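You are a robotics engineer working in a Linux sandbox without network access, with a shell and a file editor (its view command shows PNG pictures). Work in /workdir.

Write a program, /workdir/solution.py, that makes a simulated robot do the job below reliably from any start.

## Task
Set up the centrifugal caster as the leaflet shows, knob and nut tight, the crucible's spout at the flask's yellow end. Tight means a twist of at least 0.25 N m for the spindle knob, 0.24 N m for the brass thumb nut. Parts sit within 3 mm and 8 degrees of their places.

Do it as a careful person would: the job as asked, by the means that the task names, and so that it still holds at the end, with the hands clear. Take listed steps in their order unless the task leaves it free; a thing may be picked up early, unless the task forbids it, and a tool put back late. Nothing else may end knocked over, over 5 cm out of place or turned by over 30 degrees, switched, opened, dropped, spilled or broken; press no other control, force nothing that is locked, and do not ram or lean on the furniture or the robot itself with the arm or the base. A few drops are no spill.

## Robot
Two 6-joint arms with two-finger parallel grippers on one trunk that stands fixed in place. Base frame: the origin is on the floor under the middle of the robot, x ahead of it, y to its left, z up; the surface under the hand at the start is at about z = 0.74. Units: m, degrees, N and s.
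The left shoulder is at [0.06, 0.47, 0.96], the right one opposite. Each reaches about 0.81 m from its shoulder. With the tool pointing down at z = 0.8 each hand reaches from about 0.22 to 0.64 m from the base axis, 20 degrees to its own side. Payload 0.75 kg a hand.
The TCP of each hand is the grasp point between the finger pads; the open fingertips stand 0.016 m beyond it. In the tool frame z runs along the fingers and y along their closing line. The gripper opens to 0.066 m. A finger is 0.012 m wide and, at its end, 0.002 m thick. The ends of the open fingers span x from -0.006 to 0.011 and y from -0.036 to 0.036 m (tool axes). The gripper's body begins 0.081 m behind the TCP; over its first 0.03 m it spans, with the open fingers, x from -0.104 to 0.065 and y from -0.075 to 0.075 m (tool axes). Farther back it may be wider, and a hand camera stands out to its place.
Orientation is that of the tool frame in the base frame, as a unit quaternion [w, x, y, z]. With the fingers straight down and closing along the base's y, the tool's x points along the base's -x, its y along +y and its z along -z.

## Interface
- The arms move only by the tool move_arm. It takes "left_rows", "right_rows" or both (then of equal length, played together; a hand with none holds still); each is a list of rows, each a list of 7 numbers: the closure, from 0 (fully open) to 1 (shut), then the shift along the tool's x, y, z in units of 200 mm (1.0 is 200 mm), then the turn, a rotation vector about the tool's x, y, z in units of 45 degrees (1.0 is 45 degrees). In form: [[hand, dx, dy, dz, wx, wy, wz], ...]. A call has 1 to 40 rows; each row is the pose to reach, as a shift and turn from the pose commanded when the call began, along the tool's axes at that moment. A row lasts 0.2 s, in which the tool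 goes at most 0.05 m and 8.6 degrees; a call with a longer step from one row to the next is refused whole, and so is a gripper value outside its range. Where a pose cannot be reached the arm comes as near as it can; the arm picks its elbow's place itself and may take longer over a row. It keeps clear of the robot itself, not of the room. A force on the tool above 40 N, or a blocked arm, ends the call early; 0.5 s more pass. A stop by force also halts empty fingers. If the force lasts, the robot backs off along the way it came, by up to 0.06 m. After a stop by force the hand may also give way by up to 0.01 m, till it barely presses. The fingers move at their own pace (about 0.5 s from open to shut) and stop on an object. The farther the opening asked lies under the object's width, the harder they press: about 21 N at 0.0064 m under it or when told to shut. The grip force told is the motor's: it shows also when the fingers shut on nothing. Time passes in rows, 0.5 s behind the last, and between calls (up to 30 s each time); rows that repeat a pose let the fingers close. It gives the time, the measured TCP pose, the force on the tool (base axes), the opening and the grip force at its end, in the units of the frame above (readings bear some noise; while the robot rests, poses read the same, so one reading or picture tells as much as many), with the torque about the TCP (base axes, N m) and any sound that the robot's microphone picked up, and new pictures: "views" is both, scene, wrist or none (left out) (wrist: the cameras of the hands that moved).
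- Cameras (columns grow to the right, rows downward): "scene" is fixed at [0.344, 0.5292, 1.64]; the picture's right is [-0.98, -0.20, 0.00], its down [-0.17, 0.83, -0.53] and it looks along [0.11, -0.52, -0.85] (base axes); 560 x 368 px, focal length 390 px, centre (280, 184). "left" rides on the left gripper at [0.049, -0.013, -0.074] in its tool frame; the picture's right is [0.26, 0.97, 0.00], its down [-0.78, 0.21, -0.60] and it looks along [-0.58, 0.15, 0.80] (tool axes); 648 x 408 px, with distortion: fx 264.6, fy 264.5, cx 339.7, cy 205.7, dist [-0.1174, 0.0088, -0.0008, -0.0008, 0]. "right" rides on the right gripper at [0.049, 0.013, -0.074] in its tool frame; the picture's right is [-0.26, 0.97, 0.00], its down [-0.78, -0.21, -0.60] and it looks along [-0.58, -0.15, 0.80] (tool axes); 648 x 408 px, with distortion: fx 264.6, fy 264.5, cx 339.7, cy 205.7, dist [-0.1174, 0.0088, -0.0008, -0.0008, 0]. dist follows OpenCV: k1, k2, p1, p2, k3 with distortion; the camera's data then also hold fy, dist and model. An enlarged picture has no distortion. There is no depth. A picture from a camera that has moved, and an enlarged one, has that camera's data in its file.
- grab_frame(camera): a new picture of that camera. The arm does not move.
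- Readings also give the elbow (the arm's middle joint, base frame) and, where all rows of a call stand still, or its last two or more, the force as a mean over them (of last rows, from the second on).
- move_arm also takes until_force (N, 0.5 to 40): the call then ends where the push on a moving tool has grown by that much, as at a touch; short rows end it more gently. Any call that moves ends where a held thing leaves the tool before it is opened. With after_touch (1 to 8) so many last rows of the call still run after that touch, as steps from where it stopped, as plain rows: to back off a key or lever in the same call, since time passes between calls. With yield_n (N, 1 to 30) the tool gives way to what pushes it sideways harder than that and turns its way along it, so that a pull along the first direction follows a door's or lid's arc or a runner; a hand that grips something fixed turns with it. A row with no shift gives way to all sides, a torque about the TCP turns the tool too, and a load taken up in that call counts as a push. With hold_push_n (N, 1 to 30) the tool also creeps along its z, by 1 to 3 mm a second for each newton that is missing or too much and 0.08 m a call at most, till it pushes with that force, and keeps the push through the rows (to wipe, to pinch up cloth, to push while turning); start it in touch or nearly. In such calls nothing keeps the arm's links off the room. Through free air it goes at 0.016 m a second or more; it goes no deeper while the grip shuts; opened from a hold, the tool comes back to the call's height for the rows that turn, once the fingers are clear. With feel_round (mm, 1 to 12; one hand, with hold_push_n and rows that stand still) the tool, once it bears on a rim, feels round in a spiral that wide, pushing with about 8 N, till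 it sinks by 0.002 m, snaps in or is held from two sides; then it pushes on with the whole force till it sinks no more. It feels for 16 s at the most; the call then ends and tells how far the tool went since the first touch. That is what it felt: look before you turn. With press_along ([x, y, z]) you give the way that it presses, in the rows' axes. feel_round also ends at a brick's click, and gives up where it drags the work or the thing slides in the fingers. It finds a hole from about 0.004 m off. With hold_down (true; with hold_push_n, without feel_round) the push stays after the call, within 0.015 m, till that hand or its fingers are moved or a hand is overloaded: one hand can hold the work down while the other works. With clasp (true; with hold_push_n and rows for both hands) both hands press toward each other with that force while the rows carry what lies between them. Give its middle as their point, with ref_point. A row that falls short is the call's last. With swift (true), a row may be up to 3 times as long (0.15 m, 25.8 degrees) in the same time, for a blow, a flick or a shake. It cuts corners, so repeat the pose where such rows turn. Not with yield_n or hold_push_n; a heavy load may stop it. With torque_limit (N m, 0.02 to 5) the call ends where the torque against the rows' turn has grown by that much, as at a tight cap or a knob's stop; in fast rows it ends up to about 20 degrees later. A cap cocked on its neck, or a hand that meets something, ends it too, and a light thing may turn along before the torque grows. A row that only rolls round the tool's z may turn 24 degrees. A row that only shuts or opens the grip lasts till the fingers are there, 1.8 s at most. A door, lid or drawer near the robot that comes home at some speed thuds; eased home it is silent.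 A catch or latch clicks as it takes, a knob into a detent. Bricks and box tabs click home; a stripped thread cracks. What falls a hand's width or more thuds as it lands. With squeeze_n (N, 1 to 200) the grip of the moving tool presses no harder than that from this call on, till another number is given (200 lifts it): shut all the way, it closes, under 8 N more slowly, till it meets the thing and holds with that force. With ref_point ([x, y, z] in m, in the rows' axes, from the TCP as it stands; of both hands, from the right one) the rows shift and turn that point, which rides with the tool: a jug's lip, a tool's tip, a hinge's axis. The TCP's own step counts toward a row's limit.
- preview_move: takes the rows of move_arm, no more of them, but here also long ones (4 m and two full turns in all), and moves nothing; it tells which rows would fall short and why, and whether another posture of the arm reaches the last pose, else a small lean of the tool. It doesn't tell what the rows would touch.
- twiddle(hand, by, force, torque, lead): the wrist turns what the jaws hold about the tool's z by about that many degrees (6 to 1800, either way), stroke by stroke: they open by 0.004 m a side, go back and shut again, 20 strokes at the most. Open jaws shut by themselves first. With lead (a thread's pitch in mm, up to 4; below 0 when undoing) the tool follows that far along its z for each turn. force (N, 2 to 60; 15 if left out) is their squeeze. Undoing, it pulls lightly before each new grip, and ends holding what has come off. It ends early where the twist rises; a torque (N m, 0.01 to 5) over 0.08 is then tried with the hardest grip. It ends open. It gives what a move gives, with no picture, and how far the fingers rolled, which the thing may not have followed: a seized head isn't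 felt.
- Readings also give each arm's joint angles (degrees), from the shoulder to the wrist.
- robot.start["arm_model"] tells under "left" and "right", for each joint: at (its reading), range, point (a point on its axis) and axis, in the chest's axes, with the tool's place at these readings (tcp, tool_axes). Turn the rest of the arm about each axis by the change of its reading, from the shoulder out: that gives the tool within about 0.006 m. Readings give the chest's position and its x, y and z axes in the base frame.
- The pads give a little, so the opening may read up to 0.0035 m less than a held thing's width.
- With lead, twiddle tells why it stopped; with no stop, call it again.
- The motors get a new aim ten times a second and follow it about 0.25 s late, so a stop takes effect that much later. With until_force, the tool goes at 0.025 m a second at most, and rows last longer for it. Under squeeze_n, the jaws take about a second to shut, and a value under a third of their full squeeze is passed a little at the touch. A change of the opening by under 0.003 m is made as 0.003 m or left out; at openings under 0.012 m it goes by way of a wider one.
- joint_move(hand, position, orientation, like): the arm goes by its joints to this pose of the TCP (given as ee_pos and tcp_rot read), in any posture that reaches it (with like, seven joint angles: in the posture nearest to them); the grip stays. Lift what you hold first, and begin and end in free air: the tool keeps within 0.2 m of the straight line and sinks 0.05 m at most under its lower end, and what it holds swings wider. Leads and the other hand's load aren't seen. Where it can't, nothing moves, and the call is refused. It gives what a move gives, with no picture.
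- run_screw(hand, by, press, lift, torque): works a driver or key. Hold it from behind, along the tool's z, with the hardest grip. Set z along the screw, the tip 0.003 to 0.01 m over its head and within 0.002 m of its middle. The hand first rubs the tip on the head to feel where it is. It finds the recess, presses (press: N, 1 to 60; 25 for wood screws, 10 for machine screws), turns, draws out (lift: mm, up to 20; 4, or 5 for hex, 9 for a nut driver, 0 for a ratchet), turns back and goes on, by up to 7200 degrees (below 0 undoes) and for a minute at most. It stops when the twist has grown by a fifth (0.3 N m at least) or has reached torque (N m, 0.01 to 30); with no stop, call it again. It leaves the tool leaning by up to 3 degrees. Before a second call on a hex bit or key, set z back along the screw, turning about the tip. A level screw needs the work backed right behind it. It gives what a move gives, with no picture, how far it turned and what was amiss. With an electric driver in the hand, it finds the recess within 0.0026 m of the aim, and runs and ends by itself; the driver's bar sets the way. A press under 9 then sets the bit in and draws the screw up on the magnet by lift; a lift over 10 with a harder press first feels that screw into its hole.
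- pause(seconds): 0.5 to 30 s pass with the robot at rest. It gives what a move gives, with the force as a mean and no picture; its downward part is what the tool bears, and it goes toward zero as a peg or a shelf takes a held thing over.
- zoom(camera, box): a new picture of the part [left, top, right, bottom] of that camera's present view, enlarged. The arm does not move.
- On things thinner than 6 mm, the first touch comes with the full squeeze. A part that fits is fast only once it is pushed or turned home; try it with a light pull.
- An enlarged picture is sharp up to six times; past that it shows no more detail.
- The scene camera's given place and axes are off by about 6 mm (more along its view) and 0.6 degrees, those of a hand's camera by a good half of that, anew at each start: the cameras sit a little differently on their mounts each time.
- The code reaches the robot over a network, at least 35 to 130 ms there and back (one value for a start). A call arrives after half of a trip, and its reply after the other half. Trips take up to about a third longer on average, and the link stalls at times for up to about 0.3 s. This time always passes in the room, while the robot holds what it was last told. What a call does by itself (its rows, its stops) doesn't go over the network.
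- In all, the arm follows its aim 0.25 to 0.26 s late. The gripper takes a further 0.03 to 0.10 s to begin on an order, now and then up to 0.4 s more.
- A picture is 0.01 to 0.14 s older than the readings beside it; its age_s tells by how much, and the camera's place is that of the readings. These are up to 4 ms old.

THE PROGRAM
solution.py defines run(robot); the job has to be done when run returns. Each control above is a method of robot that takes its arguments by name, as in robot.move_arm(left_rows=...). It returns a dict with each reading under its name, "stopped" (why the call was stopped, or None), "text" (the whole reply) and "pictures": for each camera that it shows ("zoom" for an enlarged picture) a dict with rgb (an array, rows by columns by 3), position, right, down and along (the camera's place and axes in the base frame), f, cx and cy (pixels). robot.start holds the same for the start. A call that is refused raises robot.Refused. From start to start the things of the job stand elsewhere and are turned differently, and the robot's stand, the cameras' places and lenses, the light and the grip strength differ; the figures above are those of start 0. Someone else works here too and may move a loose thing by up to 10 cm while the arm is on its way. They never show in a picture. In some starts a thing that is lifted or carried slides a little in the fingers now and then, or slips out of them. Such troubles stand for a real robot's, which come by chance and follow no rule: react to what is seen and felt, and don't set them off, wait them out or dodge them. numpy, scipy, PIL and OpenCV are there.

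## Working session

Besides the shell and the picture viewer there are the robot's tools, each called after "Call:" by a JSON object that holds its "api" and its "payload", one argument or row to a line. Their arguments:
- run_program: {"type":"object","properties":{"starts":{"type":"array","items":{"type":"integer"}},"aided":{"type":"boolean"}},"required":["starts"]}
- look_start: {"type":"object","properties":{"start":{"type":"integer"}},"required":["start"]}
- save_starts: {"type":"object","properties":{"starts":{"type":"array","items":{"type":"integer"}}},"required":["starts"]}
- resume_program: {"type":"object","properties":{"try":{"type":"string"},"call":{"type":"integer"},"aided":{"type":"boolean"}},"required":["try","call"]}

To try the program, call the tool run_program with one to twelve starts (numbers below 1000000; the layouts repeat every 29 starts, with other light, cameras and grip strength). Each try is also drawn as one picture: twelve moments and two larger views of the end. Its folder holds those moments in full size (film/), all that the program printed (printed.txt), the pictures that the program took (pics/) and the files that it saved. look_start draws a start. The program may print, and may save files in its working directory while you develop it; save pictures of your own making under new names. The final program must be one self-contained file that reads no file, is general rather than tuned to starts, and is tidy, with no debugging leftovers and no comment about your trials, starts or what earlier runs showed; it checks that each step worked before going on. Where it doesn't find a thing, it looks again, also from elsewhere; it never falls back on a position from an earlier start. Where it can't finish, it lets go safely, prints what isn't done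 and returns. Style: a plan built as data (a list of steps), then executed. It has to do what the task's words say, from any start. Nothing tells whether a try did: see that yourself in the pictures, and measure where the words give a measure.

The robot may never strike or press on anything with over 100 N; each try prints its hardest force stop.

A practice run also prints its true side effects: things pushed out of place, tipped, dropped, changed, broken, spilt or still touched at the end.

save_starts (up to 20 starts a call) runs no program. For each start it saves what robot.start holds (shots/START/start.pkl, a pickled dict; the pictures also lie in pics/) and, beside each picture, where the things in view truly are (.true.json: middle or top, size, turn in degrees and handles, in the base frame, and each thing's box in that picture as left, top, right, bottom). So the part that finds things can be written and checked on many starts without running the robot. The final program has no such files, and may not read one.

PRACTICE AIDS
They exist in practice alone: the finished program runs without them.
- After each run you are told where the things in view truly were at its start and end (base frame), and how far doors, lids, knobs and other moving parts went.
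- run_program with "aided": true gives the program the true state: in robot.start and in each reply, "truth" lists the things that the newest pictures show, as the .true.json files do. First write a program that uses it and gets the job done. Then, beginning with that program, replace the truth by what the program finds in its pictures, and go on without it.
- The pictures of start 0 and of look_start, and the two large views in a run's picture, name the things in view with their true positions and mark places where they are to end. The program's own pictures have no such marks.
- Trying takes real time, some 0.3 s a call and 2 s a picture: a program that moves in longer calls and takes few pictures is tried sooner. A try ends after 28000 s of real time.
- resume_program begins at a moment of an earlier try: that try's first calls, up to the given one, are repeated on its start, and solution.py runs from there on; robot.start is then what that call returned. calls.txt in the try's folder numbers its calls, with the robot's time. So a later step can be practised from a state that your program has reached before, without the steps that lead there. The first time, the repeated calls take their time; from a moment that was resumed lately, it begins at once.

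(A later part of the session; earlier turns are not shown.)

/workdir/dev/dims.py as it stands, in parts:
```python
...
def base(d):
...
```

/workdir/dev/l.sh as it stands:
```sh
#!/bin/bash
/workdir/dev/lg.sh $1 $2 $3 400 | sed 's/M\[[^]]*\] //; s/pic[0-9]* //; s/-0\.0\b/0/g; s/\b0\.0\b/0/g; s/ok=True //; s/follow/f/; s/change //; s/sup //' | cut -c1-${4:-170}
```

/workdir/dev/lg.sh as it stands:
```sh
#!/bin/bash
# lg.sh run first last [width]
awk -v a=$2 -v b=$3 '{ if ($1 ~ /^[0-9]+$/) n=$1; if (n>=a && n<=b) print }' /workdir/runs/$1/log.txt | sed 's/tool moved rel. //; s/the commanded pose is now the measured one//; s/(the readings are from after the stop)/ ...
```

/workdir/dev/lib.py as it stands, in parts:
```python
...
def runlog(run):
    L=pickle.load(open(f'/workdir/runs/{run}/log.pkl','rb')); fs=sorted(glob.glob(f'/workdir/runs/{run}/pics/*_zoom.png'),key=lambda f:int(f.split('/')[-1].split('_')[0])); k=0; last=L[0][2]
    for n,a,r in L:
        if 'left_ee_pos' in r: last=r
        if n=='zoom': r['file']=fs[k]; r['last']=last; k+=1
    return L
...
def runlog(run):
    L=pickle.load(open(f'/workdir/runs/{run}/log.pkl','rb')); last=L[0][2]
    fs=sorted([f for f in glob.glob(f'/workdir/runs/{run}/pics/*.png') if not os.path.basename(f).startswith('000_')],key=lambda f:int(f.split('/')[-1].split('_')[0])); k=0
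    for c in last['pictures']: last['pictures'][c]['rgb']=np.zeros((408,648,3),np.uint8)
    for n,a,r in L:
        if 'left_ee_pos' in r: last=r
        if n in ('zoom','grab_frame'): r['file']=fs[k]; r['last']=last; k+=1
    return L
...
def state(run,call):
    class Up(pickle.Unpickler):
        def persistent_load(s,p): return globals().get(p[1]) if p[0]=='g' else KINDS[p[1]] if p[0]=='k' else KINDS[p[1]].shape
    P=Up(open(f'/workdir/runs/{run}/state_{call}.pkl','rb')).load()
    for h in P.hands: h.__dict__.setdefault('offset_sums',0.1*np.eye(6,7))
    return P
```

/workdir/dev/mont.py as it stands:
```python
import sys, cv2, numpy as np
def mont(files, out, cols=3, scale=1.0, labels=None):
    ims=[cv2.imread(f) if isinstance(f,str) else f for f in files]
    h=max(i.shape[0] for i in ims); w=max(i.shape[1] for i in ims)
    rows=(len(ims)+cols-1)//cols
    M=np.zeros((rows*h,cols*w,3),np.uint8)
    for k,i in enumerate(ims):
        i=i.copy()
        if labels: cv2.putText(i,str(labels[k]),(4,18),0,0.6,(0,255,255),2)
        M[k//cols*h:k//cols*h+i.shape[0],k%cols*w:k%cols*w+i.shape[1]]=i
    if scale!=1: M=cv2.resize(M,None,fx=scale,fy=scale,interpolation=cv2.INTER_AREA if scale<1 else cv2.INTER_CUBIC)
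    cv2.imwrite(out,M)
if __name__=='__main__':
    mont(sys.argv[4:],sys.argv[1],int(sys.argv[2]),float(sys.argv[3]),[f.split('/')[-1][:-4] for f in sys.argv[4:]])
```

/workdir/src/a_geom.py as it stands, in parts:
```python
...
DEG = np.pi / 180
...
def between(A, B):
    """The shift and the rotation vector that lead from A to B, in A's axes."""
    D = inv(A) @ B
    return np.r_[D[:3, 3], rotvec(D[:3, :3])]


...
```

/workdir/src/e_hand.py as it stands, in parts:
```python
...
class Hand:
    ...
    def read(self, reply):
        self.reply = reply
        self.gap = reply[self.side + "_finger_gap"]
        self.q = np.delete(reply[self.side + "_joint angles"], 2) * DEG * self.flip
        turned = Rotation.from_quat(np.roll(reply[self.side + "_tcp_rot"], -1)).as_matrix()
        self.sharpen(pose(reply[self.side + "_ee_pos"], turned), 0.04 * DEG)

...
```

Call:
{"api": "run_program", "payload": {
  "starts": [83,85,87,88,89,90,97,77,106,126,92,93],
  "aided": true
}}

```text
start 83: the program ran to its end; ended at 1194 s after 701 calls; force stops 0; side effects: none; picture: runs/038_start83/film.png
truly, at the start (base frame, m): caster arm middle [0.308, -0.007, 0.773], turned -97.0 degrees; spindle collar middle [0.315, 0.221, 0.745], turned -9.0 degrees; large counterweight middle [0.456, 0.305, 0.746], turned 46.0 degrees; large counterweight middle [0.507, 0.215, 0.746], turned 163.0 degrees; small counterweight middle [0.398, -0.053, 0.746], turned -38.0 degrees; crucible carriage middle [0.461, -0.174, 0.748], turned -24.0 degrees; crucible middle [0.3, -0.289, 0.758], turned -84.0 degrees; flask cradle middle [0.544, -0.078, 0.752], turned 61.0 degrees; plaster flask middle [0.645, -0.224, 0.771], turned -60.0 degrees; spindle knob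 middle [0.533, 0.33, 0.75], turned 82.0 degrees; brass thumb nut middle [0.325, 0.308, 0.747], turned -124.0 degrees; pink wax ring middle [0.35, -0.415, 0.765], turned 0.0 degrees; pink wax ring middle [0.4, -0.415, 0.765], turned 0.0 degrees; pink wax ring middle [0.45, -0.415, 0.765], turned 0.0 degrees; flask rest middle [0.645, -0.223, 0.746], turned -60.0 degrees; green wax ring middle [0.35, -0.465, 0.764], turned 0.0 degrees
truly, at the end (base frame, m): caster arm middle [0.505, 0.039, 0.835], turned -90.0 degrees; spindle collar middle [0.505, 0.055, 0.819], turned -92.0 degrees; large counterweight middle [0.505, 0.175, 0.832], turned 32.0 degrees; large counterweight middle [0.505, 0.176, 0.82], turned 162.0 degrees; small counterweight middle [0.505, 0.175, 0.844], turned -17.0 degrees; crucible carriage middle [0.506, -0.013, 0.822], turned 90.0 degrees; crucible middle [0.506, -0.021, 0.84], turned -90.0 degrees; flask cradle middle [0.506, -0.087, 0.826], turned -90.0 degrees; plaster flask middle [0.506, -0.085, 0.848], turned 180.0 degrees; spindle knob middle [0.505, 0.055, 0.834], turned 4.0 degrees; brass thumb nut middle [0.505, 0.175, 0.857], turned 176.0 degrees; pink wax ring middle [0.35, -0.415, 0.765], turned 0.0 degrees; green wax ring middle [0.35, -0.465, 0.764], turned 0.0 degrees; pink wax ring middle [0.4, -0.415, 0.765], turned 0.0 degrees; pink wax ring middle [0.35, -0.515, 0.765], turned 0.0 degrees; blue wax ring middle [0.4, -0.465, 0.764], turned 0.0 degrees
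steps 16/16 calls 701 pics 219 t=1194 real 1707 cpu 77

start 85: the program ran to its end; ended at 1308 s after 769 calls; force stops 0; side effects: none; picture: runs/038_start85/film.png
truly, at the start (base frame, m): caster arm middle [0.386, -0.021, 0.773], turned -84.0 degrees; spindle collar middle [0.618, 0.322, 0.745], turned 26.0 degrees; large counterweight middle [0.422, 0.199, 0.746], turned 160.0 degrees; large counterweight middle [0.59, 0.201, 0.746], turned 142.0 degrees; small counterweight middle [0.375, 0.393, 0.746], turned 65.0 degrees; crucible carriage middle [0.595, -0.089, 0.748], turned -159.0 degrees; crucible middle [0.391, -0.294, 0.758], turned -153.0 degrees; flask cradle middle [0.484, -0.169, 0.752], turned 83.0 degrees; plaster flask middle [0.669, -0.248, 0.771], turned -52.0 degrees; spindle knob middle [0.523, 0.299, 0.75], turned -55.0 degrees; brass thumb nut middle [0.4, 0.298, 0.747], turned 117.0 degrees; pink wax ring middle [0.4, -0.415, 0.765], turned 0.0 degrees; pink wax ring middle [0.5, -0.415, 0.765], turned 0.0 degrees; flask rest middle [0.668, -0.248, 0.746], turned -52.0 degrees; green wax ring middle [0.4, -0.465, 0.764], turned 0.0 degrees
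truly, at the end (base frame, m): caster arm middle [0.555, 0.039, 0.835], turned -89.0 degrees; spindle collar middle [0.556, 0.055, 0.819], turned -54.0 degrees; large counterweight middle [0.554, 0.174, 0.82], turned 146.0 degrees; large counterweight middle [0.554, 0.174, 0.832], turned 161.0 degrees; small counterweight middle [0.554, 0.175, 0.844], turned -46.0 degrees; crucible carriage middle [0.556, -0.014, 0.822], turned -90.0 degrees; crucible middle [0.556, -0.021, 0.84], turned -88.0 degrees; flask cradle middle [0.557, -0.087, 0.826], turned 90.0 degrees; plaster flask middle [0.557, -0.087, 0.848], turned -180.0 degrees; spindle knob middle [0.555, 0.055, 0.834], turned -44.0 degrees; brass thumb nut middle [0.553, 0.175, 0.857], turned -118.0 degrees; pink wax ring middle [0.4, -0.415, 0.765], turned 0.0 degrees; green wax ring middle [0.4, -0.465, 0.764], turned 0.0 degrees; pink wax ring middle [0.4, -0.515, 0.765], turned 0.0 degrees; pink wax ring middle [0.45, -0.415, 0.765], turned 0.0 degrees; blue wax ring middle [0.45, -0.465, 0.764], turned 0.0 degrees
[646] fit carriage: the right arm stopped: stopped in row 5 (right hand): the held thing left the tool; the co
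steps 16/16 calls 769 pics 235 t=1308 real 1783 cpu 77

start 87: the program ran to its end; ended at 1154 s after 695 calls; force stops 0; side effects: none; picture: runs/038_start87/film.png
truly, at the start (base frame, m): caster arm middle [0.359, 0.116, 0.773], turned -87.0 degrees; spindle collar middle [0.604, 0.298, 0.745], turned -92.0 degrees; large counterweight middle [0.46, 0.178, 0.746], turned 74.0 degrees; large counterweight middle [0.675, 0.251, 0.746], turned 68.0 degrees; small counterweight middle [0.518, 0.269, 0.746], turned 152.0 degrees; crucible carriage middle [0.37, -0.235, 0.748], turned 160.0 degrees; crucible middle [0.459, -0.217, 0.758], turned 124.0 degrees; flask cradle middle [0.518, -0.312, 0.752], turned 103.0 degrees; plaster flask middle [0.684, -0.201, 0.771], turned -126.0 degrees; spindle knob middle [0.515, 0.348, 0.75], turned 70.0 degrees; brass thumb nut middle [0.446, 0.288, 0.747], turned -137.0 degrees; pink wax ring middle [0.4, -0.415, 0.765], turned 0.0 degrees; green wax ring middle [0.4, -0.465, 0.764], turned 0.0 degrees; flask rest middle [0.685, -0.2, 0.746], turned -126.0 degrees; green wax ring middle [0.55, -0.415, 0.764], turned 0.0 degrees
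truly, at the end (base frame, m): caster arm middle [0.556, 0.039, 0.835], turned -90.0 degrees; spindle collar middle [0.555, 0.055, 0.819], turned -76.0 degrees; large counterweight middle [0.555, 0.175, 0.82], turned 98.0 degrees; large counterweight middle [0.555, 0.174, 0.832], turned 46.0 degrees; small counterweight middle [0.556, 0.174, 0.844], turned 146.0 degrees; crucible carriage middle [0.556, -0.014, 0.822], turned -90.0 degrees; crucible middle [0.557, -0.02, 0.84], turned -90.0 degrees; flask cradle middle [0.557, -0.088, 0.826], turned -90.0 degrees; plaster flask middle [0.557, -0.088, 0.848], turned -180.0 degrees; spindle knob middle [0.555, 0.055, 0.834], turned 102.0 degrees; brass thumb nut middle [0.555, 0.175, 0.857], turned -126.0 degrees; pink wax ring middle [0.4, -0.415, 0.765], turned 0.0 degrees; green wax ring middle [0.4, -0.465, 0.764], turned 0.0 degrees; pink wax ring middle [0.4, -0.515, 0.765], turned 0.0 degrees; pink wax ring middle [0.45, -0.415, 0.765], turned 0.0 degrees; blue wax ring middle [0.45, -0.465, 0.764], turned 0.0 degrees
steps 16/16 calls 695 pics 216 t=1154 real 1715 cpu 69

start 88: the program ran to its end; ended at 1245 s after 767 calls; force stops 0; side effects: none; picture: runs/038_start88/film.png
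truly, at the start (base frame, m): caster arm middle [0.347, -0.23, 0.773], turned -88.0 degrees; spindle collar middle [0.478, 0.042, 0.745], turned -64.0 degrees; large counterweight middle [0.596, 0.197, 0.746], turned -74.0 degrees; large counterweight middle [0.563, 0.047, 0.746], turned 76.0 degrees; small counterweight middle [0.373, 0.05, 0.746], turned -116.0 degrees; crucible carriage middle [0.463, -0.256, 0.748], turned 98.0 degrees; crucible middle [0.493, -0.365, 0.758], turned -105.0 degrees; flask cradle middle [0.645, -0.111, 0.752], turned -30.0 degrees; plaster flask middle [0.612, -0.334, 0.771], turned -83.0 degrees; spindle knob middle [0.356, 0.171, 0.75], turned 116.0 degrees; brass thumb nut middle [0.276, 0.089, 0.747], turned -81.0 degrees; pink wax ring middle [0.35, -0.565, 0.765], turned 0.0 degrees; pink wax ring middle [0.4, -0.565, 0.765], turned 0.0 degrees; flask rest middle [0.612, -0.334, 0.746], turned -83.0 degrees; pink wax ring middle [0.45, -0.565, 0.765], turned 0.0 degrees; green wax ring middle [0.5, -0.565, 0.764], turned 0.0 degrees
truly, at the end (base frame, m): caster arm middle [0.505, -0.111, 0.835], turned -90.0 degrees; large counterweight middle [0.505, 0.025, 0.832], turned -119.0 degrees; large counterweight middle [0.505, 0.024, 0.82], turned 60.0 degrees; small counterweight middle [0.504, 0.026, 0.844], turned -148.0 degrees; crucible carriage middle [0.506, -0.163, 0.822], turned 91.0 degrees; crucible middle [0.506, -0.171, 0.84], turned -89.0 degrees; flask cradle middle [0.506, -0.236, 0.826], turned -89.0 degrees; plaster flask middle [0.506, -0.237, 0.848], turned -179.0 degrees; spindle knob middle [0.505, -0.095, 0.834], turned 140.0 degrees; brass thumb nut middle [0.504, 0.025, 0.857], turned -90.0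 degrees; pink wax ring middle [0.35, -0.565, 0.765], turned 0.0 degrees; pink wax ring middle [0.4, -0.565, 0.765], turned 0.0 degrees; green wax ring middle [0.35, -0.615, 0.764], turned 0.0 degrees; pink wax ring middle [0.45, -0.565, 0.765], turned 0.0 degrees; blue wax ring middle [0.4, -0.615, 0.764], turned 0.0 degrees; pink wax ring middle [0.35, -0.665, 0.765], turned 0.0 degrees
steps 16/16 calls 767 pics 237 t=1245 real 1800 cpu 80

start 89: the program ran to its end; ended at 1179 s after 696 calls; force stops 0; side effects: none; picture: runs/038_start89/film.png
truly, at the start (base frame, m): caster arm middle [0.284, -0.031, 0.773], turned -94.0 degrees; spindle collar middle [0.316, 0.186, 0.745], turned 69.0 degrees; large counterweight middle [0.529, 0.252, 0.746], turned 173.0 degrees; large counterweight middle [0.636, 0.137, 0.746], turned 3.0 degrees; small counterweight middle [0.522, 0.161, 0.746], turned 54.0 degrees; crucible carriage middle [0.435, -0.234, 0.748], turned 167.0 degrees; crucible middle [0.465, -0.322, 0.758], turned 72.0 degrees; flask cradle middle [0.393, -0.112, 0.752], turned 89.0 degrees; plaster flask middle [0.605, -0.212, 0.771], turned -115.0 degrees; spindle knob middle [0.338, 0.29, 0.75], turned -39.0 degrees; brass thumb nut middle [0.394, 0.182, 0.747], turned 41.0 degrees; pink wax ring middle [0.35, -0.465, 0.765], turned 0.0 degrees; pink wax ring middle [0.4, -0.465, 0.765], turned 0.0 degrees; flask rest middle [0.606, -0.212, 0.746], turned -115.0 degrees; green wax ring middle [0.35, -0.515, 0.764], turned 0.0 degrees; green wax ring middle [0.5, -0.465, 0.764], turned 0.0 degrees
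truly, at the end (base frame, m): caster arm middle [0.505, -0.011, 0.835], turned -90.0 degrees; spindle collar middle [0.505, 0.005, 0.819], turned -28.0 degrees; large counterweight middle [0.505, 0.125, 0.82], turned 160.0 degrees; large counterweight middle [0.506, 0.125, 0.832], turned -13.0 degrees; small counterweight middle [0.506, 0.125, 0.844], turned 56.0 degrees; crucible carriage middle [0.505, -0.063, 0.822], turned -90.0 degrees; crucible middle [0.506, -0.07, 0.84], turned -90.0 degrees; flask cradle middle [0.506, -0.136, 0.826], turned 91.0 degrees; plaster flask middle [0.506, -0.137, 0.848], turned -179.0 degrees; spindle knob middle [0.505, 0.005, 0.834], turned 137.0 degrees; brass thumb nut middle [0.505, 0.125, 0.857], turned 28.0 degrees; pink wax ring middle [0.35, -0.465, 0.765], turned 0.0 degrees; green wax ring middle [0.35, -0.515, 0.764], turned 0.0 degrees; pink wax ring middle [0.4, -0.465, 0.765], turned 0.0 degrees; blue wax ring middle [0.4, -0.515, 0.764], turned 0.0 degrees; pink wax ring middle [0.35, -0.565, 0.765], turned 0.0 degrees
steps 16/16 calls 696 pics 210 t=1179 real 1708 cpu 65

start 90: the program ran to its end; ended at 1352 s after 834 calls; force stops 1, the hardest at 40 N; side effects: none; picture: runs/038_start90/film.png
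truly, at the start (base frame, m): caster arm middle [0.34, -0.01, 0.773], turned -89.0 degrees; spindle collar middle [0.346, 0.231, 0.745], turned 115.0 degrees; large counterweight middle [0.654, 0.14, 0.746], turned -96.0 degrees; large counterweight middle [0.474, 0.161, 0.746], turned 143.0 degrees; small counterweight middle [0.576, 0.281, 0.746], turned 9.0 degrees; crucible carriage middle [0.573, -0.195, 0.748], turned 32.0 degrees; crucible middle [0.365, -0.325, 0.758], turned 0.0 degrees; flask cradle middle [0.512, -0.379, 0.752], turned 63.0 degrees; plaster flask middle [0.471, -0.182, 0.771], turned -100.0 degrees; spindle knob middle [0.395, 0.298, 0.75], turned -69.0 degrees; brass thumb nut middle [0.322, 0.324, 0.747], turned 12.0 degrees; flask rest middle [0.471, -0.181, 0.746], turned -100.0 degrees
truly, at the end (base frame, m): caster arm middle [0.555, -0.011, 0.835], turned -90.0 degrees; spindle collar middle [0.555, 0.005, 0.819], turned -120.0 degrees; large counterweight middle [0.557, 0.125, 0.832], turned -166.0 degrees; large counterweight middle [0.556, 0.125, 0.82], turned 179.0 degrees; small counterweight middle [0.555, 0.125, 0.844], turned 1.0 degrees; crucible carriage middle [0.556, -0.062, 0.822], turned -90.0 degrees; crucible middle [0.556, -0.071, 0.84], turned -90.0 degrees; flask cradle middle [0.556, -0.136, 0.826], turned -90.0 degrees; plaster flask middle [0.556, -0.137, 0.848], turned 180.0 degrees; spindle knob middle [0.555, 0.005, 0.834], turned -2.0 degrees; brass thumb nut middle [0.556, 0.125, 0.857], turned 44.0 degrees; pink wax ring middle [0.4, -0.465, 0.765], turned 0.0 degrees; green wax ring middle [0.4, -0.515, 0.764], turned 0.0 degrees; pink wax ring middle [0.45, -0.465, 0.765], turned 0.0 degrees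; pink wax ring middle [0.4, -0.565, 0.765], turned 0.0 degrees; blue wax ring middle [0.45, -0.515, 0.764], turned 0.0 degrees
[373] tighten knob: the left arm stopped: stopped in row 3 (left hand): the force on the tool passed its limit
[441] fit large weight: the large weight is not where it was
steps 16/16 calls 834 pics 246 t=1352 real 1875 cpu 71

start 97: the program ran to its end; ended at 1674 s after 955 calls; force stops 0; side effects: none; picture: runs/038_start97/film.png
truly, at the start (base frame, m): caster arm middle [0.506, -0.059, 0.773], turned 172.0 degrees; spindle collar middle [0.41, 0.105, 0.745], turned 72.0 degrees; large counterweight middle [0.387, 0.207, 0.746], turned -103.0 degrees; large counterweight middle [0.627, 0.355, 0.746], turned 32.0 degrees; small counterweight middle [0.642, 0.212, 0.746], turned -53.0 degrees; crucible carriage middle [0.669, -0.221, 0.748], turned 143.0 degrees; crucible middle [0.447, -0.27, 0.758], turned 85.0 degrees; flask cradle middle [0.392, -0.181, 0.752], turned 30.0 degrees; plaster flask middle [0.565, -0.224, 0.771], turned -70.0 degrees; spindle knob middle [0.553, 0.2, 0.75], turned -77.0 degrees; brass thumb nut middle [0.392, 0.328, 0.747], turned 77.0 degrees
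truly, at the end (base frame, m): caster arm middle [0.606, 0.039, 0.835], turned -90.0 degrees; spindle collar middle [0.605, 0.055, 0.819], turned -27.0 degrees; large counterweight middle [0.605, 0.174, 0.832], turned -153.0 degrees; large counterweight middle [0.606, 0.175, 0.82], turned 16.0 degrees; small counterweight middle [0.606, 0.174, 0.844], turned -49.0 degrees; crucible carriage middle [0.606, -0.013, 0.822], turned 90.0 degrees; crucible middle [0.607, -0.021, 0.84], turned -87.0 degrees; flask cradle middle [0.606, -0.088, 0.826], turned 89.0 degrees; plaster flask middle [0.606, -0.089, 0.848], turned 179.0 degrees; spindle knob middle [0.605, 0.055, 0.834], turned 174.0 degrees; brass thumb nut middle [0.605, 0.175, 0.857], turned -92.0 degrees; pink wax ring middle [0.45, -0.415, 0.765], turned 0.0 degrees; green wax ring middle [0.45, -0.465, 0.764], turned 0.0 degrees; pink wax ring middle [0.45, -0.515, 0.765], turned 0.0 degrees; pink wax ring middle [0.5, -0.415, 0.765], turned 0.0 degrees; blue wax ring middle [0.5, -0.465, 0.764], turned 0.0 degrees
[140] fit arm: the arm does not show on its seat
steps 16/16 calls 955 pics 301 t=1674 real 2160 cpu 115

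start 77: the program ran to its end; ended at 1445 s after 920 calls; force stops 0; side effects: none; picture: runs/038_start77/film.png
truly, at the start (base frame, m): caster arm middle [0.408, 0.019, 0.773], turned -81.0 degrees; spindle collar middle [0.484, 0.253, 0.745], turned 133.0 degrees; large counterweight middle [0.384, 0.24, 0.746], turned -146.0 degrees; large counterweight middle [0.512, 0.169, 0.746], turned 156.0 degrees; small counterweight middle [0.647, 0.158, 0.746], turned 137.0 degrees; crucible carriage middle [0.508, -0.121, 0.748], turned -113.0 degrees; crucible middle [0.452, -0.308, 0.758], turned 177.0 degrees; flask cradle middle [0.652, -0.296, 0.752], turned 170.0 degrees; plaster flask middle [0.529, -0.223, 0.771], turned -78.0 degrees; spindle knob middle [0.613, 0.281, 0.75], turned -91.0 degrees; brass thumb nut middle [0.46, 0.32, 0.747], turned -85.0 degrees; flask rest middle [0.529, -0.222, 0.746], turned -78.0 degrees
truly, at the end (base frame, m): caster arm middle [0.605, -0.011, 0.835], turned -91.0 degrees; spindle collar middle [0.605, 0.004, 0.819], turned 15.0 degrees; large counterweight middle [0.606, 0.125, 0.832], turned 134.0 degrees; large counterweight middle [0.607, 0.125, 0.82], turned 105.0 degrees; small counterweight middle [0.606, 0.125, 0.844], turned 103.0 degrees; crucible carriage middle [0.604, -0.063, 0.822], turned -90.0 degrees; crucible middle [0.605, -0.07, 0.84], turned -87.0 degrees; flask cradle middle [0.603, -0.137, 0.826], turned -91.0 degrees; plaster flask middle [0.603, -0.137, 0.848], turned 179.0 degrees; spindle knob middle [0.605, 0.005, 0.834], turned -93.0 degrees; brass thumb nut middle [0.606, 0.125, 0.857], turned 104.0 degrees; pink wax ring middle [0.45, -0.465, 0.765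], turned 0.0 degrees; green wax ring middle [0.45, -0.515, 0.764], turned 0.0 degrees; pink wax ring middle [0.45, -0.565, 0.765], turned 0.0 degrees; pink wax ring middle [0.5, -0.465, 0.765], turned 0.0 degrees; blue wax ring middle [0.5, -0.515, 0.764], turned 0.0 degrees
[492] fit small weight: the small weight is not where it was
steps 16/16 calls 920 pics 252 t=1445 real 2077 cpu 65

start 106: the program ran to its end; ended at 1568 s after 891 calls; force stops 0; side effects: none; picture: runs/038_start106/film.png
truly, at the start (base frame, m): caster arm middle [0.408, 0.019, 0.773], turned -81.0 degrees; spindle collar middle [0.484, 0.253, 0.745], turned 133.0 degrees; large counterweight middle [0.384, 0.24, 0.746], turned -146.0 degrees; large counterweight middle [0.512, 0.169, 0.746], turned 156.0 degrees; small counterweight middle [0.647, 0.158, 0.746], turned 137.0 degrees; crucible carriage middle [0.508, -0.121, 0.748], turned -113.0 degrees; crucible middle [0.452, -0.308, 0.758], turned 177.0 degrees; flask cradle middle [0.652, -0.296, 0.752], turned 170.0 degrees; plaster flask middle [0.529, -0.223, 0.771], turned -78.0 degrees; spindle knob middle [0.613, 0.281, 0.75], turned -91.0 degrees; brass thumb nut middle [0.46, 0.32, 0.747], turned -85.0 degrees; flask rest middle [0.529, -0.222, 0.746], turned -78.0 degrees; pink wax ring middle [0.45, -0.465, 0.765], turned 0.0 degrees; green wax ring middle [0.45, -0.515, 0.764], turned 0.0 degrees
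truly, at the end (base frame, m): caster arm middle [0.605, -0.011, 0.835], turned -91.0 degrees; spindle collar middle [0.606, 0.004, 0.819], turned 44.0 degrees; large counterweight middle [0.607, 0.126, 0.832], turned 135.0 degrees; large counterweight middle [0.608, 0.126, 0.82], turned 105.0 degrees; small counterweight middle [0.607, 0.125, 0.844], turned 135.0 degrees; crucible carriage middle [0.604, -0.062, 0.822], turned -91.0 degrees; crucible middle [0.603, -0.069, 0.84], turned -90.0 degrees; flask cradle middle [0.603, -0.137, 0.826], turned -92.0 degrees; plaster flask middle [0.603, -0.135, 0.848], turned 178.0 degrees; spindle knob middle [0.605, 0.005, 0.834], turned -90.0 degrees; brass thumb nut middle [0.607, 0.125, 0.857], turned 88.0 degrees; pink wax ring middle [0.45, -0.465, 0.765], turned 0.0 degrees; green wax ring middle [0.45, -0.515, 0.764], turned 0.0 degrees; pink wax ring middle [0.45, -0.565, 0.765], turned 0.0 degrees; pink wax ring middle [0.5, -0.465, 0.765], turned 0.0 degrees; blue wax ring middle [0.5, -0.515, 0.764], turned 0.0 degrees
steps 16/16 calls 891 pics 260 t=1568 real 2073 cpu 70

start 126: the program ran to its end; ended at 1323 s after 823 calls; force stops 0; side effects: none; picture: runs/038_start126/film.png
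truly, at the start (base frame, m): caster arm middle [0.506, -0.059, 0.773], turned 172.0 degrees; spindle collar middle [0.41, 0.105, 0.745], turned 72.0 degrees; large counterweight middle [0.387, 0.207, 0.746], turned -103.0 degrees; large counterweight middle [0.627, 0.355, 0.746], turned 32.0 degrees; small counterweight middle [0.642, 0.212, 0.746], turned -53.0 degrees; crucible carriage middle [0.669, -0.221, 0.748], turned 143.0 degrees; crucible middle [0.447, -0.271, 0.758], turned 85.0 degrees; flask cradle middle [0.392, -0.181, 0.752], turned 30.0 degrees; plaster flask middle [0.565, -0.225, 0.771], turned -70.0 degrees; spindle knob middle [0.553, 0.2, 0.75], turned -77.0 degrees; brass thumb nut middle [0.392, 0.328, 0.747], turned 77.0 degrees; flask rest middle [0.565, -0.224, 0.746], turned -70.0 degrees; pink wax ring middle [0.45, -0.415, 0.765], turned 0.0 degrees; pink wax ring middle [0.5, -0.415, 0.765], turned 0.0 degrees; green wax ring middle [0.45, -0.465, 0.764], turned 0.0 degrees; pink wax ring middle [0.55, -0.415, 0.765], turned 0.0 degrees
truly, at the end (base frame, m): caster arm middle [0.605, 0.039, 0.835], turned -89.0 degrees; spindle collar middle [0.605, 0.055, 0.819], turned -29.0 degrees; large counterweight middle [0.603, 0.175, 0.832], turned -29.0 degrees; large counterweight middle [0.602, 0.175, 0.82], turned 16.0 degrees; small counterweight middle [0.603, 0.175, 0.844], turned -65.0 degrees; crucible carriage middle [0.606, -0.013, 0.822], turned 93.0 degrees; crucible middle [0.608, -0.02, 0.84], turned -86.0 degrees; flask cradle middle [0.607, -0.087, 0.826], turned 90.0 degrees; plaster flask middle [0.607, -0.088, 0.848], turned -180.0 degrees; spindle knob middle [0.605, 0.055, 0.834], turned 179.0 degrees;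 brass thumb nut middle [0.602, 0.175, 0.857], turned -49.0 degrees; pink wax ring middle [0.45, -0.415, 0.765], turned 0.0 degrees; green wax ring middle [0.45, -0.465, 0.764], turned 0.0 degrees; pink wax ring middle [0.45, -0.515, 0.765], turned 0.0 degrees; pink wax ring middle [0.5, -0.415, 0.765], turned 0.0 degrees; blue wax ring middle [0.5, -0.465, 0.764], turned 0.0 degrees
steps 16/16 calls 823 pics 246 t=1323 real 1847 cpu 74

start 92: the program ran to its end; ended at 1144 s after 654 calls; force stops 0; side effects: none; picture: runs/038_start92/film.png
truly, at the start (base frame, m): caster arm middle [0.251, 0.035, 0.773], turned -90.0 degrees; spindle collar middle [0.306, 0.031, 0.745], turned 171.0 degrees; large counterweight middle [0.575, 0.109, 0.746], turned -151.0 degrees; large counterweight middle [0.368, 0.175, 0.746], turned -145.0 degrees; small counterweight middle [0.335, 0.255, 0.746], turned 27.0 degrees; crucible carriage middle [0.312, -0.292, 0.748], turned 105.0 degrees; crucible middle [0.343, -0.185, 0.758], turned -149.0 degrees; flask cradle middle [0.579, -0.086, 0.752], turned -56.0 degrees; plaster flask middle [0.48, -0.307, 0.771], turned -52.0 degrees; spindle knob middle [0.466, 0.292, 0.75], turned -169.0 degrees; brass thumb nut middle [0.253, 0.283, 0.747], turned 53.0 degrees; flask rest middle [0.479, -0.307, 0.746], turned -52.0 degrees; pink wax ring middle [0.35, -0.465, 0.765], turned 0.0 degrees; pink wax ring middle [0.3, -0.465, 0.765], turned 0.0 degrees; pink wax ring middle [0.4, -0.465, 0.765], turned 0.0 degrees
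truly, at the end (base frame, m): caster arm middle [0.455, -0.011, 0.835], turned -90.0 degrees; spindle collar middle [0.455, 0.005, 0.819], turned 135.0 degrees; large counterweight middle [0.455, 0.125, 0.832], turned -157.0 degrees; large counterweight middle [0.455, 0.125, 0.82], turned -128.0 degrees; small counterweight middle [0.455, 0.124, 0.844], turned 8.0 degrees; crucible carriage middle [0.456, -0.064, 0.822], turned -90.0 degrees; crucible middle [0.456, -0.072, 0.84], turned -90.0 degrees; flask cradle middle [0.456, -0.137, 0.826], turned 90.0 degrees; plaster flask middle [0.456, -0.137, 0.848], turned -180.0 degrees; spindle knob middle [0.455, 0.005, 0.834], turned 12.0 degrees; brass thumb nut middle [0.455, 0.125, 0.857], turned -59.0 degrees; pink wax ring middle [0.3, -0.465, 0.765], turned 0.0 degrees; pink wax ring middle [0.35, -0.465, 0.765], turned 0.0 degrees; green wax ring middle [0.3, -0.515, 0.764], turned 0.0 degrees; blue wax ring middle [0.35, -0.515, 0.764], turned 0.0 degrees; pink wax ring middle [0.4, -0.465, 0.765], turned 0.0 degrees
[553] fit carriage: the carriage is not where it was
steps 16/16 calls 654 pics 205 t=1144 real 1650 cpu 61

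start 93: the program ran to its end; ended at 1159 s after 671 calls; force stops 0; side effects: none; picture: runs/038_start93/film.png
truly, at the start (base frame, m): caster arm middle [0.586, 0.163, 0.773], turned 105.0 degrees; spindle collar middle [0.383, 0.288, 0.745], turned -11.0 degrees; large counterweight middle [0.274, 0.334, 0.746], turned 65.0 degrees; large counterweight middle [0.532, 0.386, 0.746], turned 99.0 degrees; small counterweight middle [0.334, 0.108, 0.746], turned 14.0 degrees; crucible carriage middle [0.368, -0.093, 0.748], turned 131.0 degrees; crucible middle [0.35, -0.248, 0.758], turned 176.0 degrees; flask cradle middle [0.564, -0.137, 0.752], turned -9.0 degrees; plaster flask middle [0.457, -0.203, 0.771], turned -116.0 degrees; spindle knob middle [0.413, 0.375, 0.75], turned -168.0 degrees; brass thumb nut middle [0.444, 0.302, 0.747], turned 14.0 degrees; flask rest middle [0.457, -0.202, 0.746], turned -116.0 degrees; pink wax ring middle [0.35, -0.415, 0.765], turned 0.0 degrees; pink wax ring middle [0.3, -0.415, 0.765], turned 0.0 degrees; pink wax ring middle [0.4, -0.415, 0.765], turned 0.0 degrees; green wax ring middle [0.45, -0.415, 0.764], turned 0.0 degrees
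truly, at the end (base frame, m): caster arm middle [0.455, 0.039, 0.835], turned -90.0 degrees; spindle collar middle [0.455, 0.056, 0.819], turned 32.0 degrees; large counterweight middle [0.455, 0.175, 0.832], turned 67.0 degrees; large counterweight middle [0.456, 0.174, 0.82], turned 85.0 degrees; small counterweight middle [0.456, 0.175, 0.844], turned 43.0 degrees; crucible carriage middle [0.456, -0.014, 0.822], turned 90.0 degrees; crucible middle [0.455, -0.022, 0.84], turned -90.0 degrees; flask cradle middle [0.455, -0.087, 0.826], turned 90.0 degrees; plaster flask middle [0.455, -0.086, 0.848], turned -180.0 degrees; spindle knob middle [0.455, 0.055, 0.834], turned 42.0 degrees; brass thumb nut middle [0.455, 0.175, 0.857], turned -28.0 degrees; pink wax ring middle [0.3, -0.415, 0.765], turned 0.0 degrees; green wax ring middle [0.3, -0.465, 0.764], turned 0.0 degrees; pink wax ring middle [0.35, -0.415, 0.765], turned 0.0 degrees; blue wax ring middle [0.35, -0.465, 0.764], turned 0.0 degrees; pink wax ring middle [0.3, -0.515, 0.765], turned 0.0 degrees
steps 16/16 calls 671 pics 206 t=1159 real 1638 cpu 64
```

```bash
cd /workdir/dev && cat > t72.py <<'EOF'
from lib import *
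import sys,re
for d in sorted(glob.glob('/workdir/runs/%s_*'%sys.argv[1])):
    run=os.path.basename(d); out=[]
    for m in re.finditer(r'== DONE (\w+) ([\w ]+): call (\d+)',open(d+'/log.txt').read()):
        if m[1] in('fit','tighten'):
            P=state(run,int(m[3])); out.append('%5.1f'%(between(P.base.T,P.rotor.T)[5]/DEG))
    L=runlog(run); last={}
    for n,a,r in L:
        for t in r.get('truth',[]): last[t['name']]=t
    k=np.array(last['spindle knob']['centre']); 
    print(run[4:],*out,'| nut %+.0f cradle %+.0f flask %+.0f cruc %+.0f'%tuple((last[n]['centre'][0]-k[0])*1e3 for n in('brass thumb nut','flask cradle','plaster flask','crucible')))
EOF
python3 t72.py 038; cd ..; dev/l.sh 038_start90 366 378
```

```text
start106  -0.1  -1.6  -1.9  -1.5  -1.4  -1.3  -1.3  -1.8  -1.7  -1.0  -1.2  -0.8  -1.0 | nut +2 cradle -2 flask -2 cruc -2
start126   1.3   1.4   1.3   2.0   1.3   1.1   1.1   1.0   1.5   1.0   0.5   1.0   0.8 | nut -3 cradle +2 flask +2 cruc +3
start77  -0.5  -0.7  -0.6  -0.7  -0.8  -0.7  -0.7  -0.7  -0.3  -0.5  -0.3  -0.1  -0.7 | nut +1 cradle -2 flask -2 cruc +0
start83   0.2   0.2   0.3   0.7  -0.1  -0.0   0.0   0.1  -0.4  -0.1   0.1   0.1   0.1 | nut +0 cradle +1 flask +1 cruc +1
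start85   0.4   1.0   1.1   1.7   0.7   0.7   0.8   0.8   1.2   0.9   0.8   1.2   0.8 | nut -2 cradle +2 flask +2 cruc +1
start87   0.2   0.4   0.4   1.0   0.0   0.0   0.0   0.2   0.4   0.4   0.0   0.5   0.0 | nut +0 cradle +2 flask +2 cruc +2
start88   0.4   0.4   0.5   0.5   0.3   0.3   0.3   0.3   2.1   0.5   0.5   0.5   0.3 | nut -1 cradle +1 flask +1 cruc +1
start89  -0.0   0.2   0.0   0.8  -0.1  -0.1  -0.0  -0.1  -0.1  -0.0   0.1   0.0  -0.2 | nut +0 cradle +1 flask +1 cruc +1
start90   0.0  -0.2   0.3   0.6  -0.2  -0.1  -0.1  -0.2  -0.1  -0.2  -0.0  -0.1  -0.3 | nut +1 cradle +1 flask +1 cruc +1
start92   0.5   0.1   0.2  -0.2   0.1   0.2   0.1   0.1   0.0   0.4   0.2   0.2   0.2 | nut +0 cradle +1 flask +1 cruc +1
start93   0.0  -0.0  -0.0  -0.2  -0.2  -0.1  -0.1  -0.0  -0.4   0.0  -0.0  -0.1  -0.1 | nut +0 cradle +0 flask +0 cruc +0
start97   0.4   0.7   0.7   1.6   1.1   0.9   0.8   0.4   0.2   0.5  -0.1  -0.1   0.2 | nut +0 cradle +1 flask +1 cruc +2
  366 swing -8 M 0.66 gap 39.8
  367 swing -7 M 0.45 gap 40.5
  368 l grip 58 F(-11.8 9.0 1.0) gap 58.3/0
  369 swing 75 M -0.12 gap 58.3
  370 l knob 0.95/209 (0.2 0.3 0)(0 0 -5.2)
  371 l grip 0 F(-1.7 3.7 2.1) gap 40.0/32.8
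  372 swing -15 M 0.89 gap 40.0
   STOPPED move_arm stopped in row 3 (left hand): the force on the tool passed its limit at 40 N ; 
tighten the knob: the left arm stopped: stopped in row 3 (left hand): the force on the tool passed its limit at 40 N ; 
== RECOVER: call 373 t=616.7
  374 l grip 53 F(-4.1 5.6 -0.7) gap 52.6/0.1
  375 l f 7 to (551.7 -3.2 905.7) miss (1.0 0.2 16.1)(-1.0 -0.9 0.6) F(1.6 -1.8 0.3) gap 52.6/0
  376 JUMP
  377 r grip 62 F(-0.8 -0.5 -1.3) gap 61.8/0.1
  378 l grip 58 F(-1.4 0.4 -1.4) gap 58.5/0.1
```

View /workdir/runs/038_start126/film.png

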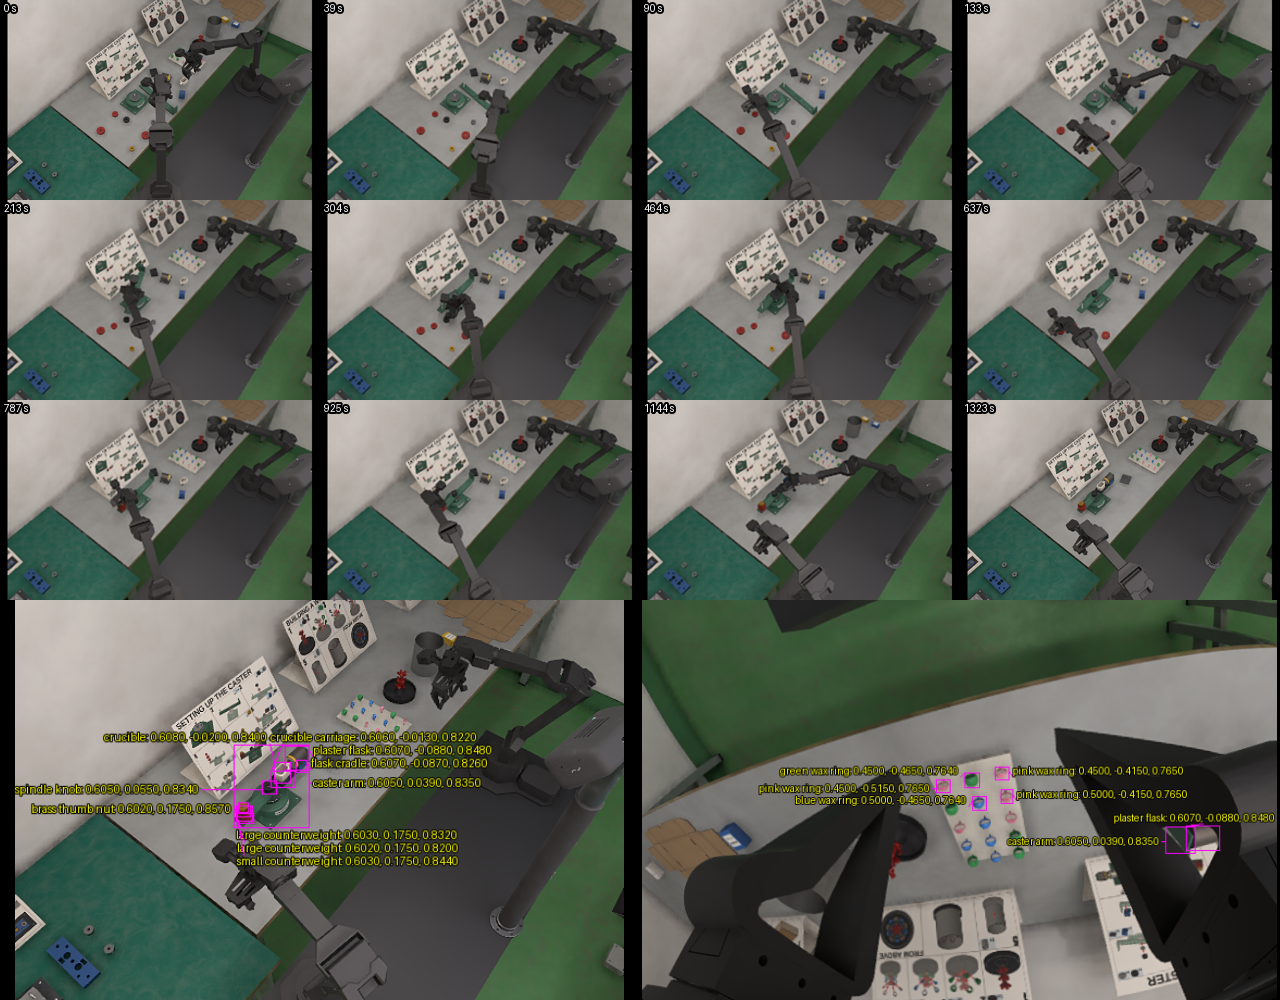

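```bash
cd /workdir/dev && cat t66.py lib.py | head -70; grep -ln "torque" *.py | head -20
```

```text
import glob,re,sys
for pat in sys.argv[1:]:
  for f in sorted(glob.glob(f'/workdir/runs/{pat}/log.txt')):
    cur=None; out=[]
    for l in open(f):
        m=re.match(r'== DONE fit (nut|knob)',l)
        if m: cur=m.group(1); out=[]; continue
        if cur and l.startswith('=='):
            S=[s for s in out if len(s)>2]; free=[s[1] for s in out if len(s)==2]
            print(f.split('/')[-2],cur,'F',out[0][0] if out else None,'strokes',len(out),'free',sorted(free)[len(free)//3] if free else None)
            for s in S[-int(__import__('os').environ.get('N',2)):]: print('    ',' '.join('%d'%round(x*100) for x in s[1:]))
            cur=None
        if cur:
            m=re.search(r'grip 0 .*gap [\d.]+/([\d.]+)',l)
            if m: out.append([float(m.group(1))])
            m=re.search(r'swing -\d+ M (\S+)',l)
            if m: out[-1].append(float(m.group(1)))
import glob,json,pickle,sys,os,time
sys.path.insert(0,'/workdir/dev')
from mont import mont
for _f in sorted(glob.glob('/workdir/src/*.py')): exec(compile(open(_f).read(),_f,'exec'),globals())
np.set_printoptions(precision=4,suppress=True,linewidth=180)
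def load(f):
    d=json.load(open(f[:-4]+'.json')); d={k:(np.array(v) if isinstance(v,list) else v) for k,v in d.items()}
    d['rgb']=cv2.imread(f)[...,::-1].copy(); return d
def draw(pic,carrier,bodies,screens=(),s=2,gain=1.4):
    im=cv2.resize(np.clip(pic.rgb[...,::-1]*float(gain),0,255).astype(np.uint8),None,fx=s,fy=s,interpolation=cv2.INTER_CUBIC)
    cols=[(0,255,255),(255,0,255),(255,255,0),(0,128,255),(0,255,0)]
    for k,b in enumerate(bodies):
        _,uv,_=outline(pic,carrier,b,list(bodies)+list(screens),900)
        for u,v in (uv+.5)*s-.5: cv2.circle(im,(int(u*16),int(v*16)),12 if s>1 else 6,cols[k%5],-1,cv2.LINE_AA if s>1 else 8,4)
    return im
def backproj(d,uv,z):
    C=camera_pose(d); uv=np.array(uv,float); r=np.c_[(uv-[d['cx'],d['cy']])/d['f'],np.ones(len(uv))]@C[:3,:3].T
    return C[:3,3]+r*((z-C[2,3])/r[:,2])[:,None]
def runlog(run):
    L=pickle.load(open(f'/workdir/runs/{run}/log.pkl','rb')); fs=sorted(glob.glob(f'/workdir/runs/{run}/pics/*_zoom.png'),key=lambda f:int(f.split('/')[-1].split('_')[0])); k=0; last=L[0][2]
    for n,a,r in L:
        if 'left_ee_pos' in r: last=r
        if n=='zoom': r['file']=fs[k]; r['last']=last; k+=1
    return L
def rpose(r,h): return pose(r[h+'_ee_pos'],Rotation.from_quat(r[h+'_tcp_rot'],scalar_first=True).as_matrix())
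def plot(series,title='',w=520,h=380,xl=None,yl=None,line=False):
    im=np.full((h,w,3),255,np.uint8); X=np.concatenate([np.ravel(s[0]) for s in series]);Y=np.concatenate([np.ravel(s[1]) for s in series])
    xl=xl or (X.min(),X.max()+1e-9); yl=yl or (Y.min(),Y.max()+1e-9)
    f=lambda x,y:(int(40+(x-xl[0])/(xl[1]-xl[0])*(w-50)),int(h-20-(y-yl[0])/(yl[1]-yl[0])*(h-40)))
    def ticks(a,b):
        s=10**np.floor(np.log10((b-a)/4)); s*=max(k for k in (1,2,5) if k*s<=(b-a)/4*1.001); return np.arange(np.ceil(a/s),np.floor(b/s)+1)*s
    for x in ticks(*xl): cv2.line(im,f(x,yl[0]),f(x,yl[1]),(220,220,220)); cv2.putText(im,'%g'%round(x,6),(f(x,0)[0]-10,h-5),0,0.4,(0,0,0))
    for y in ticks(*yl): cv2.line(im,f(xl[0],y),f(xl[1],y),(220,220,220)); cv2.putText(im,'%g'%round(y,6),(2,f(0,y)[1]+4),0,0.4,(0,0,0))
    cols=[(200,0,0),(0,0,220),(0,150,0),(0,150,220),(180,0,180),(150,150,0),(0,0,0),(120,120,120)]
    for k,(x,y) in enumerate(series):
        P=[f(a,b) for a,b in zip(x,y)]
        for p in P: cv2.circle(im,p,2,cols[k%8],-1)
        if line and P: cv2.polylines(im,[np.array(P)],False,cols[k%8])
    cv2.putText(im,title,(45,14),0,0.5,(0,0,0)); return im
def runlog(run):
    L=pickle.load(open(f'/workdir/runs/{run}/log.pkl','rb')); last=L[0][2]
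    fs=sorted([f for f in glob.glob(f'/workdir/runs/{run}/pics/*.png') if not os.path.basename(f).startswith('000_')],key=lambda f:int(f.split('/')[-1].split('_')[0])); k=0
    for c in last['pictures']: last['pictures'][c]['rgb']=np.zeros((408,648,3),np.uint8)
    for n,a,r in L:
        if 'left_ee_pos' in r: last=r
        if n in ('zoom','grab_frame'): r['file']=fs[k]; r['last']=last; k+=1
    return L
from types import SimpleNamespace as NS
KIND={'caster arm':'arm','spindle collar':'collar','large counterweight':'large weight','small counterweight':'small weight','crucible carriage':'carriage','crucible':'crucible','flask cradle':'cradle','plaster flask':'flask','spindle knob':'knob','brass thumb nut':'nut'}
def tpose(t):
    k=KIND[t['name']]; T=pose([*t['centre'][:2],t['foot_top_z'][0]],rz(t['yaw']*DEG))
    if k=='arm': T=T@pose([-16*MM,0,0])
    if k=='crucible': T=T@pose([-7*MM,0,0])
e10.py
e11.py
e3.py
e9.py
rec.py
t7.py
```

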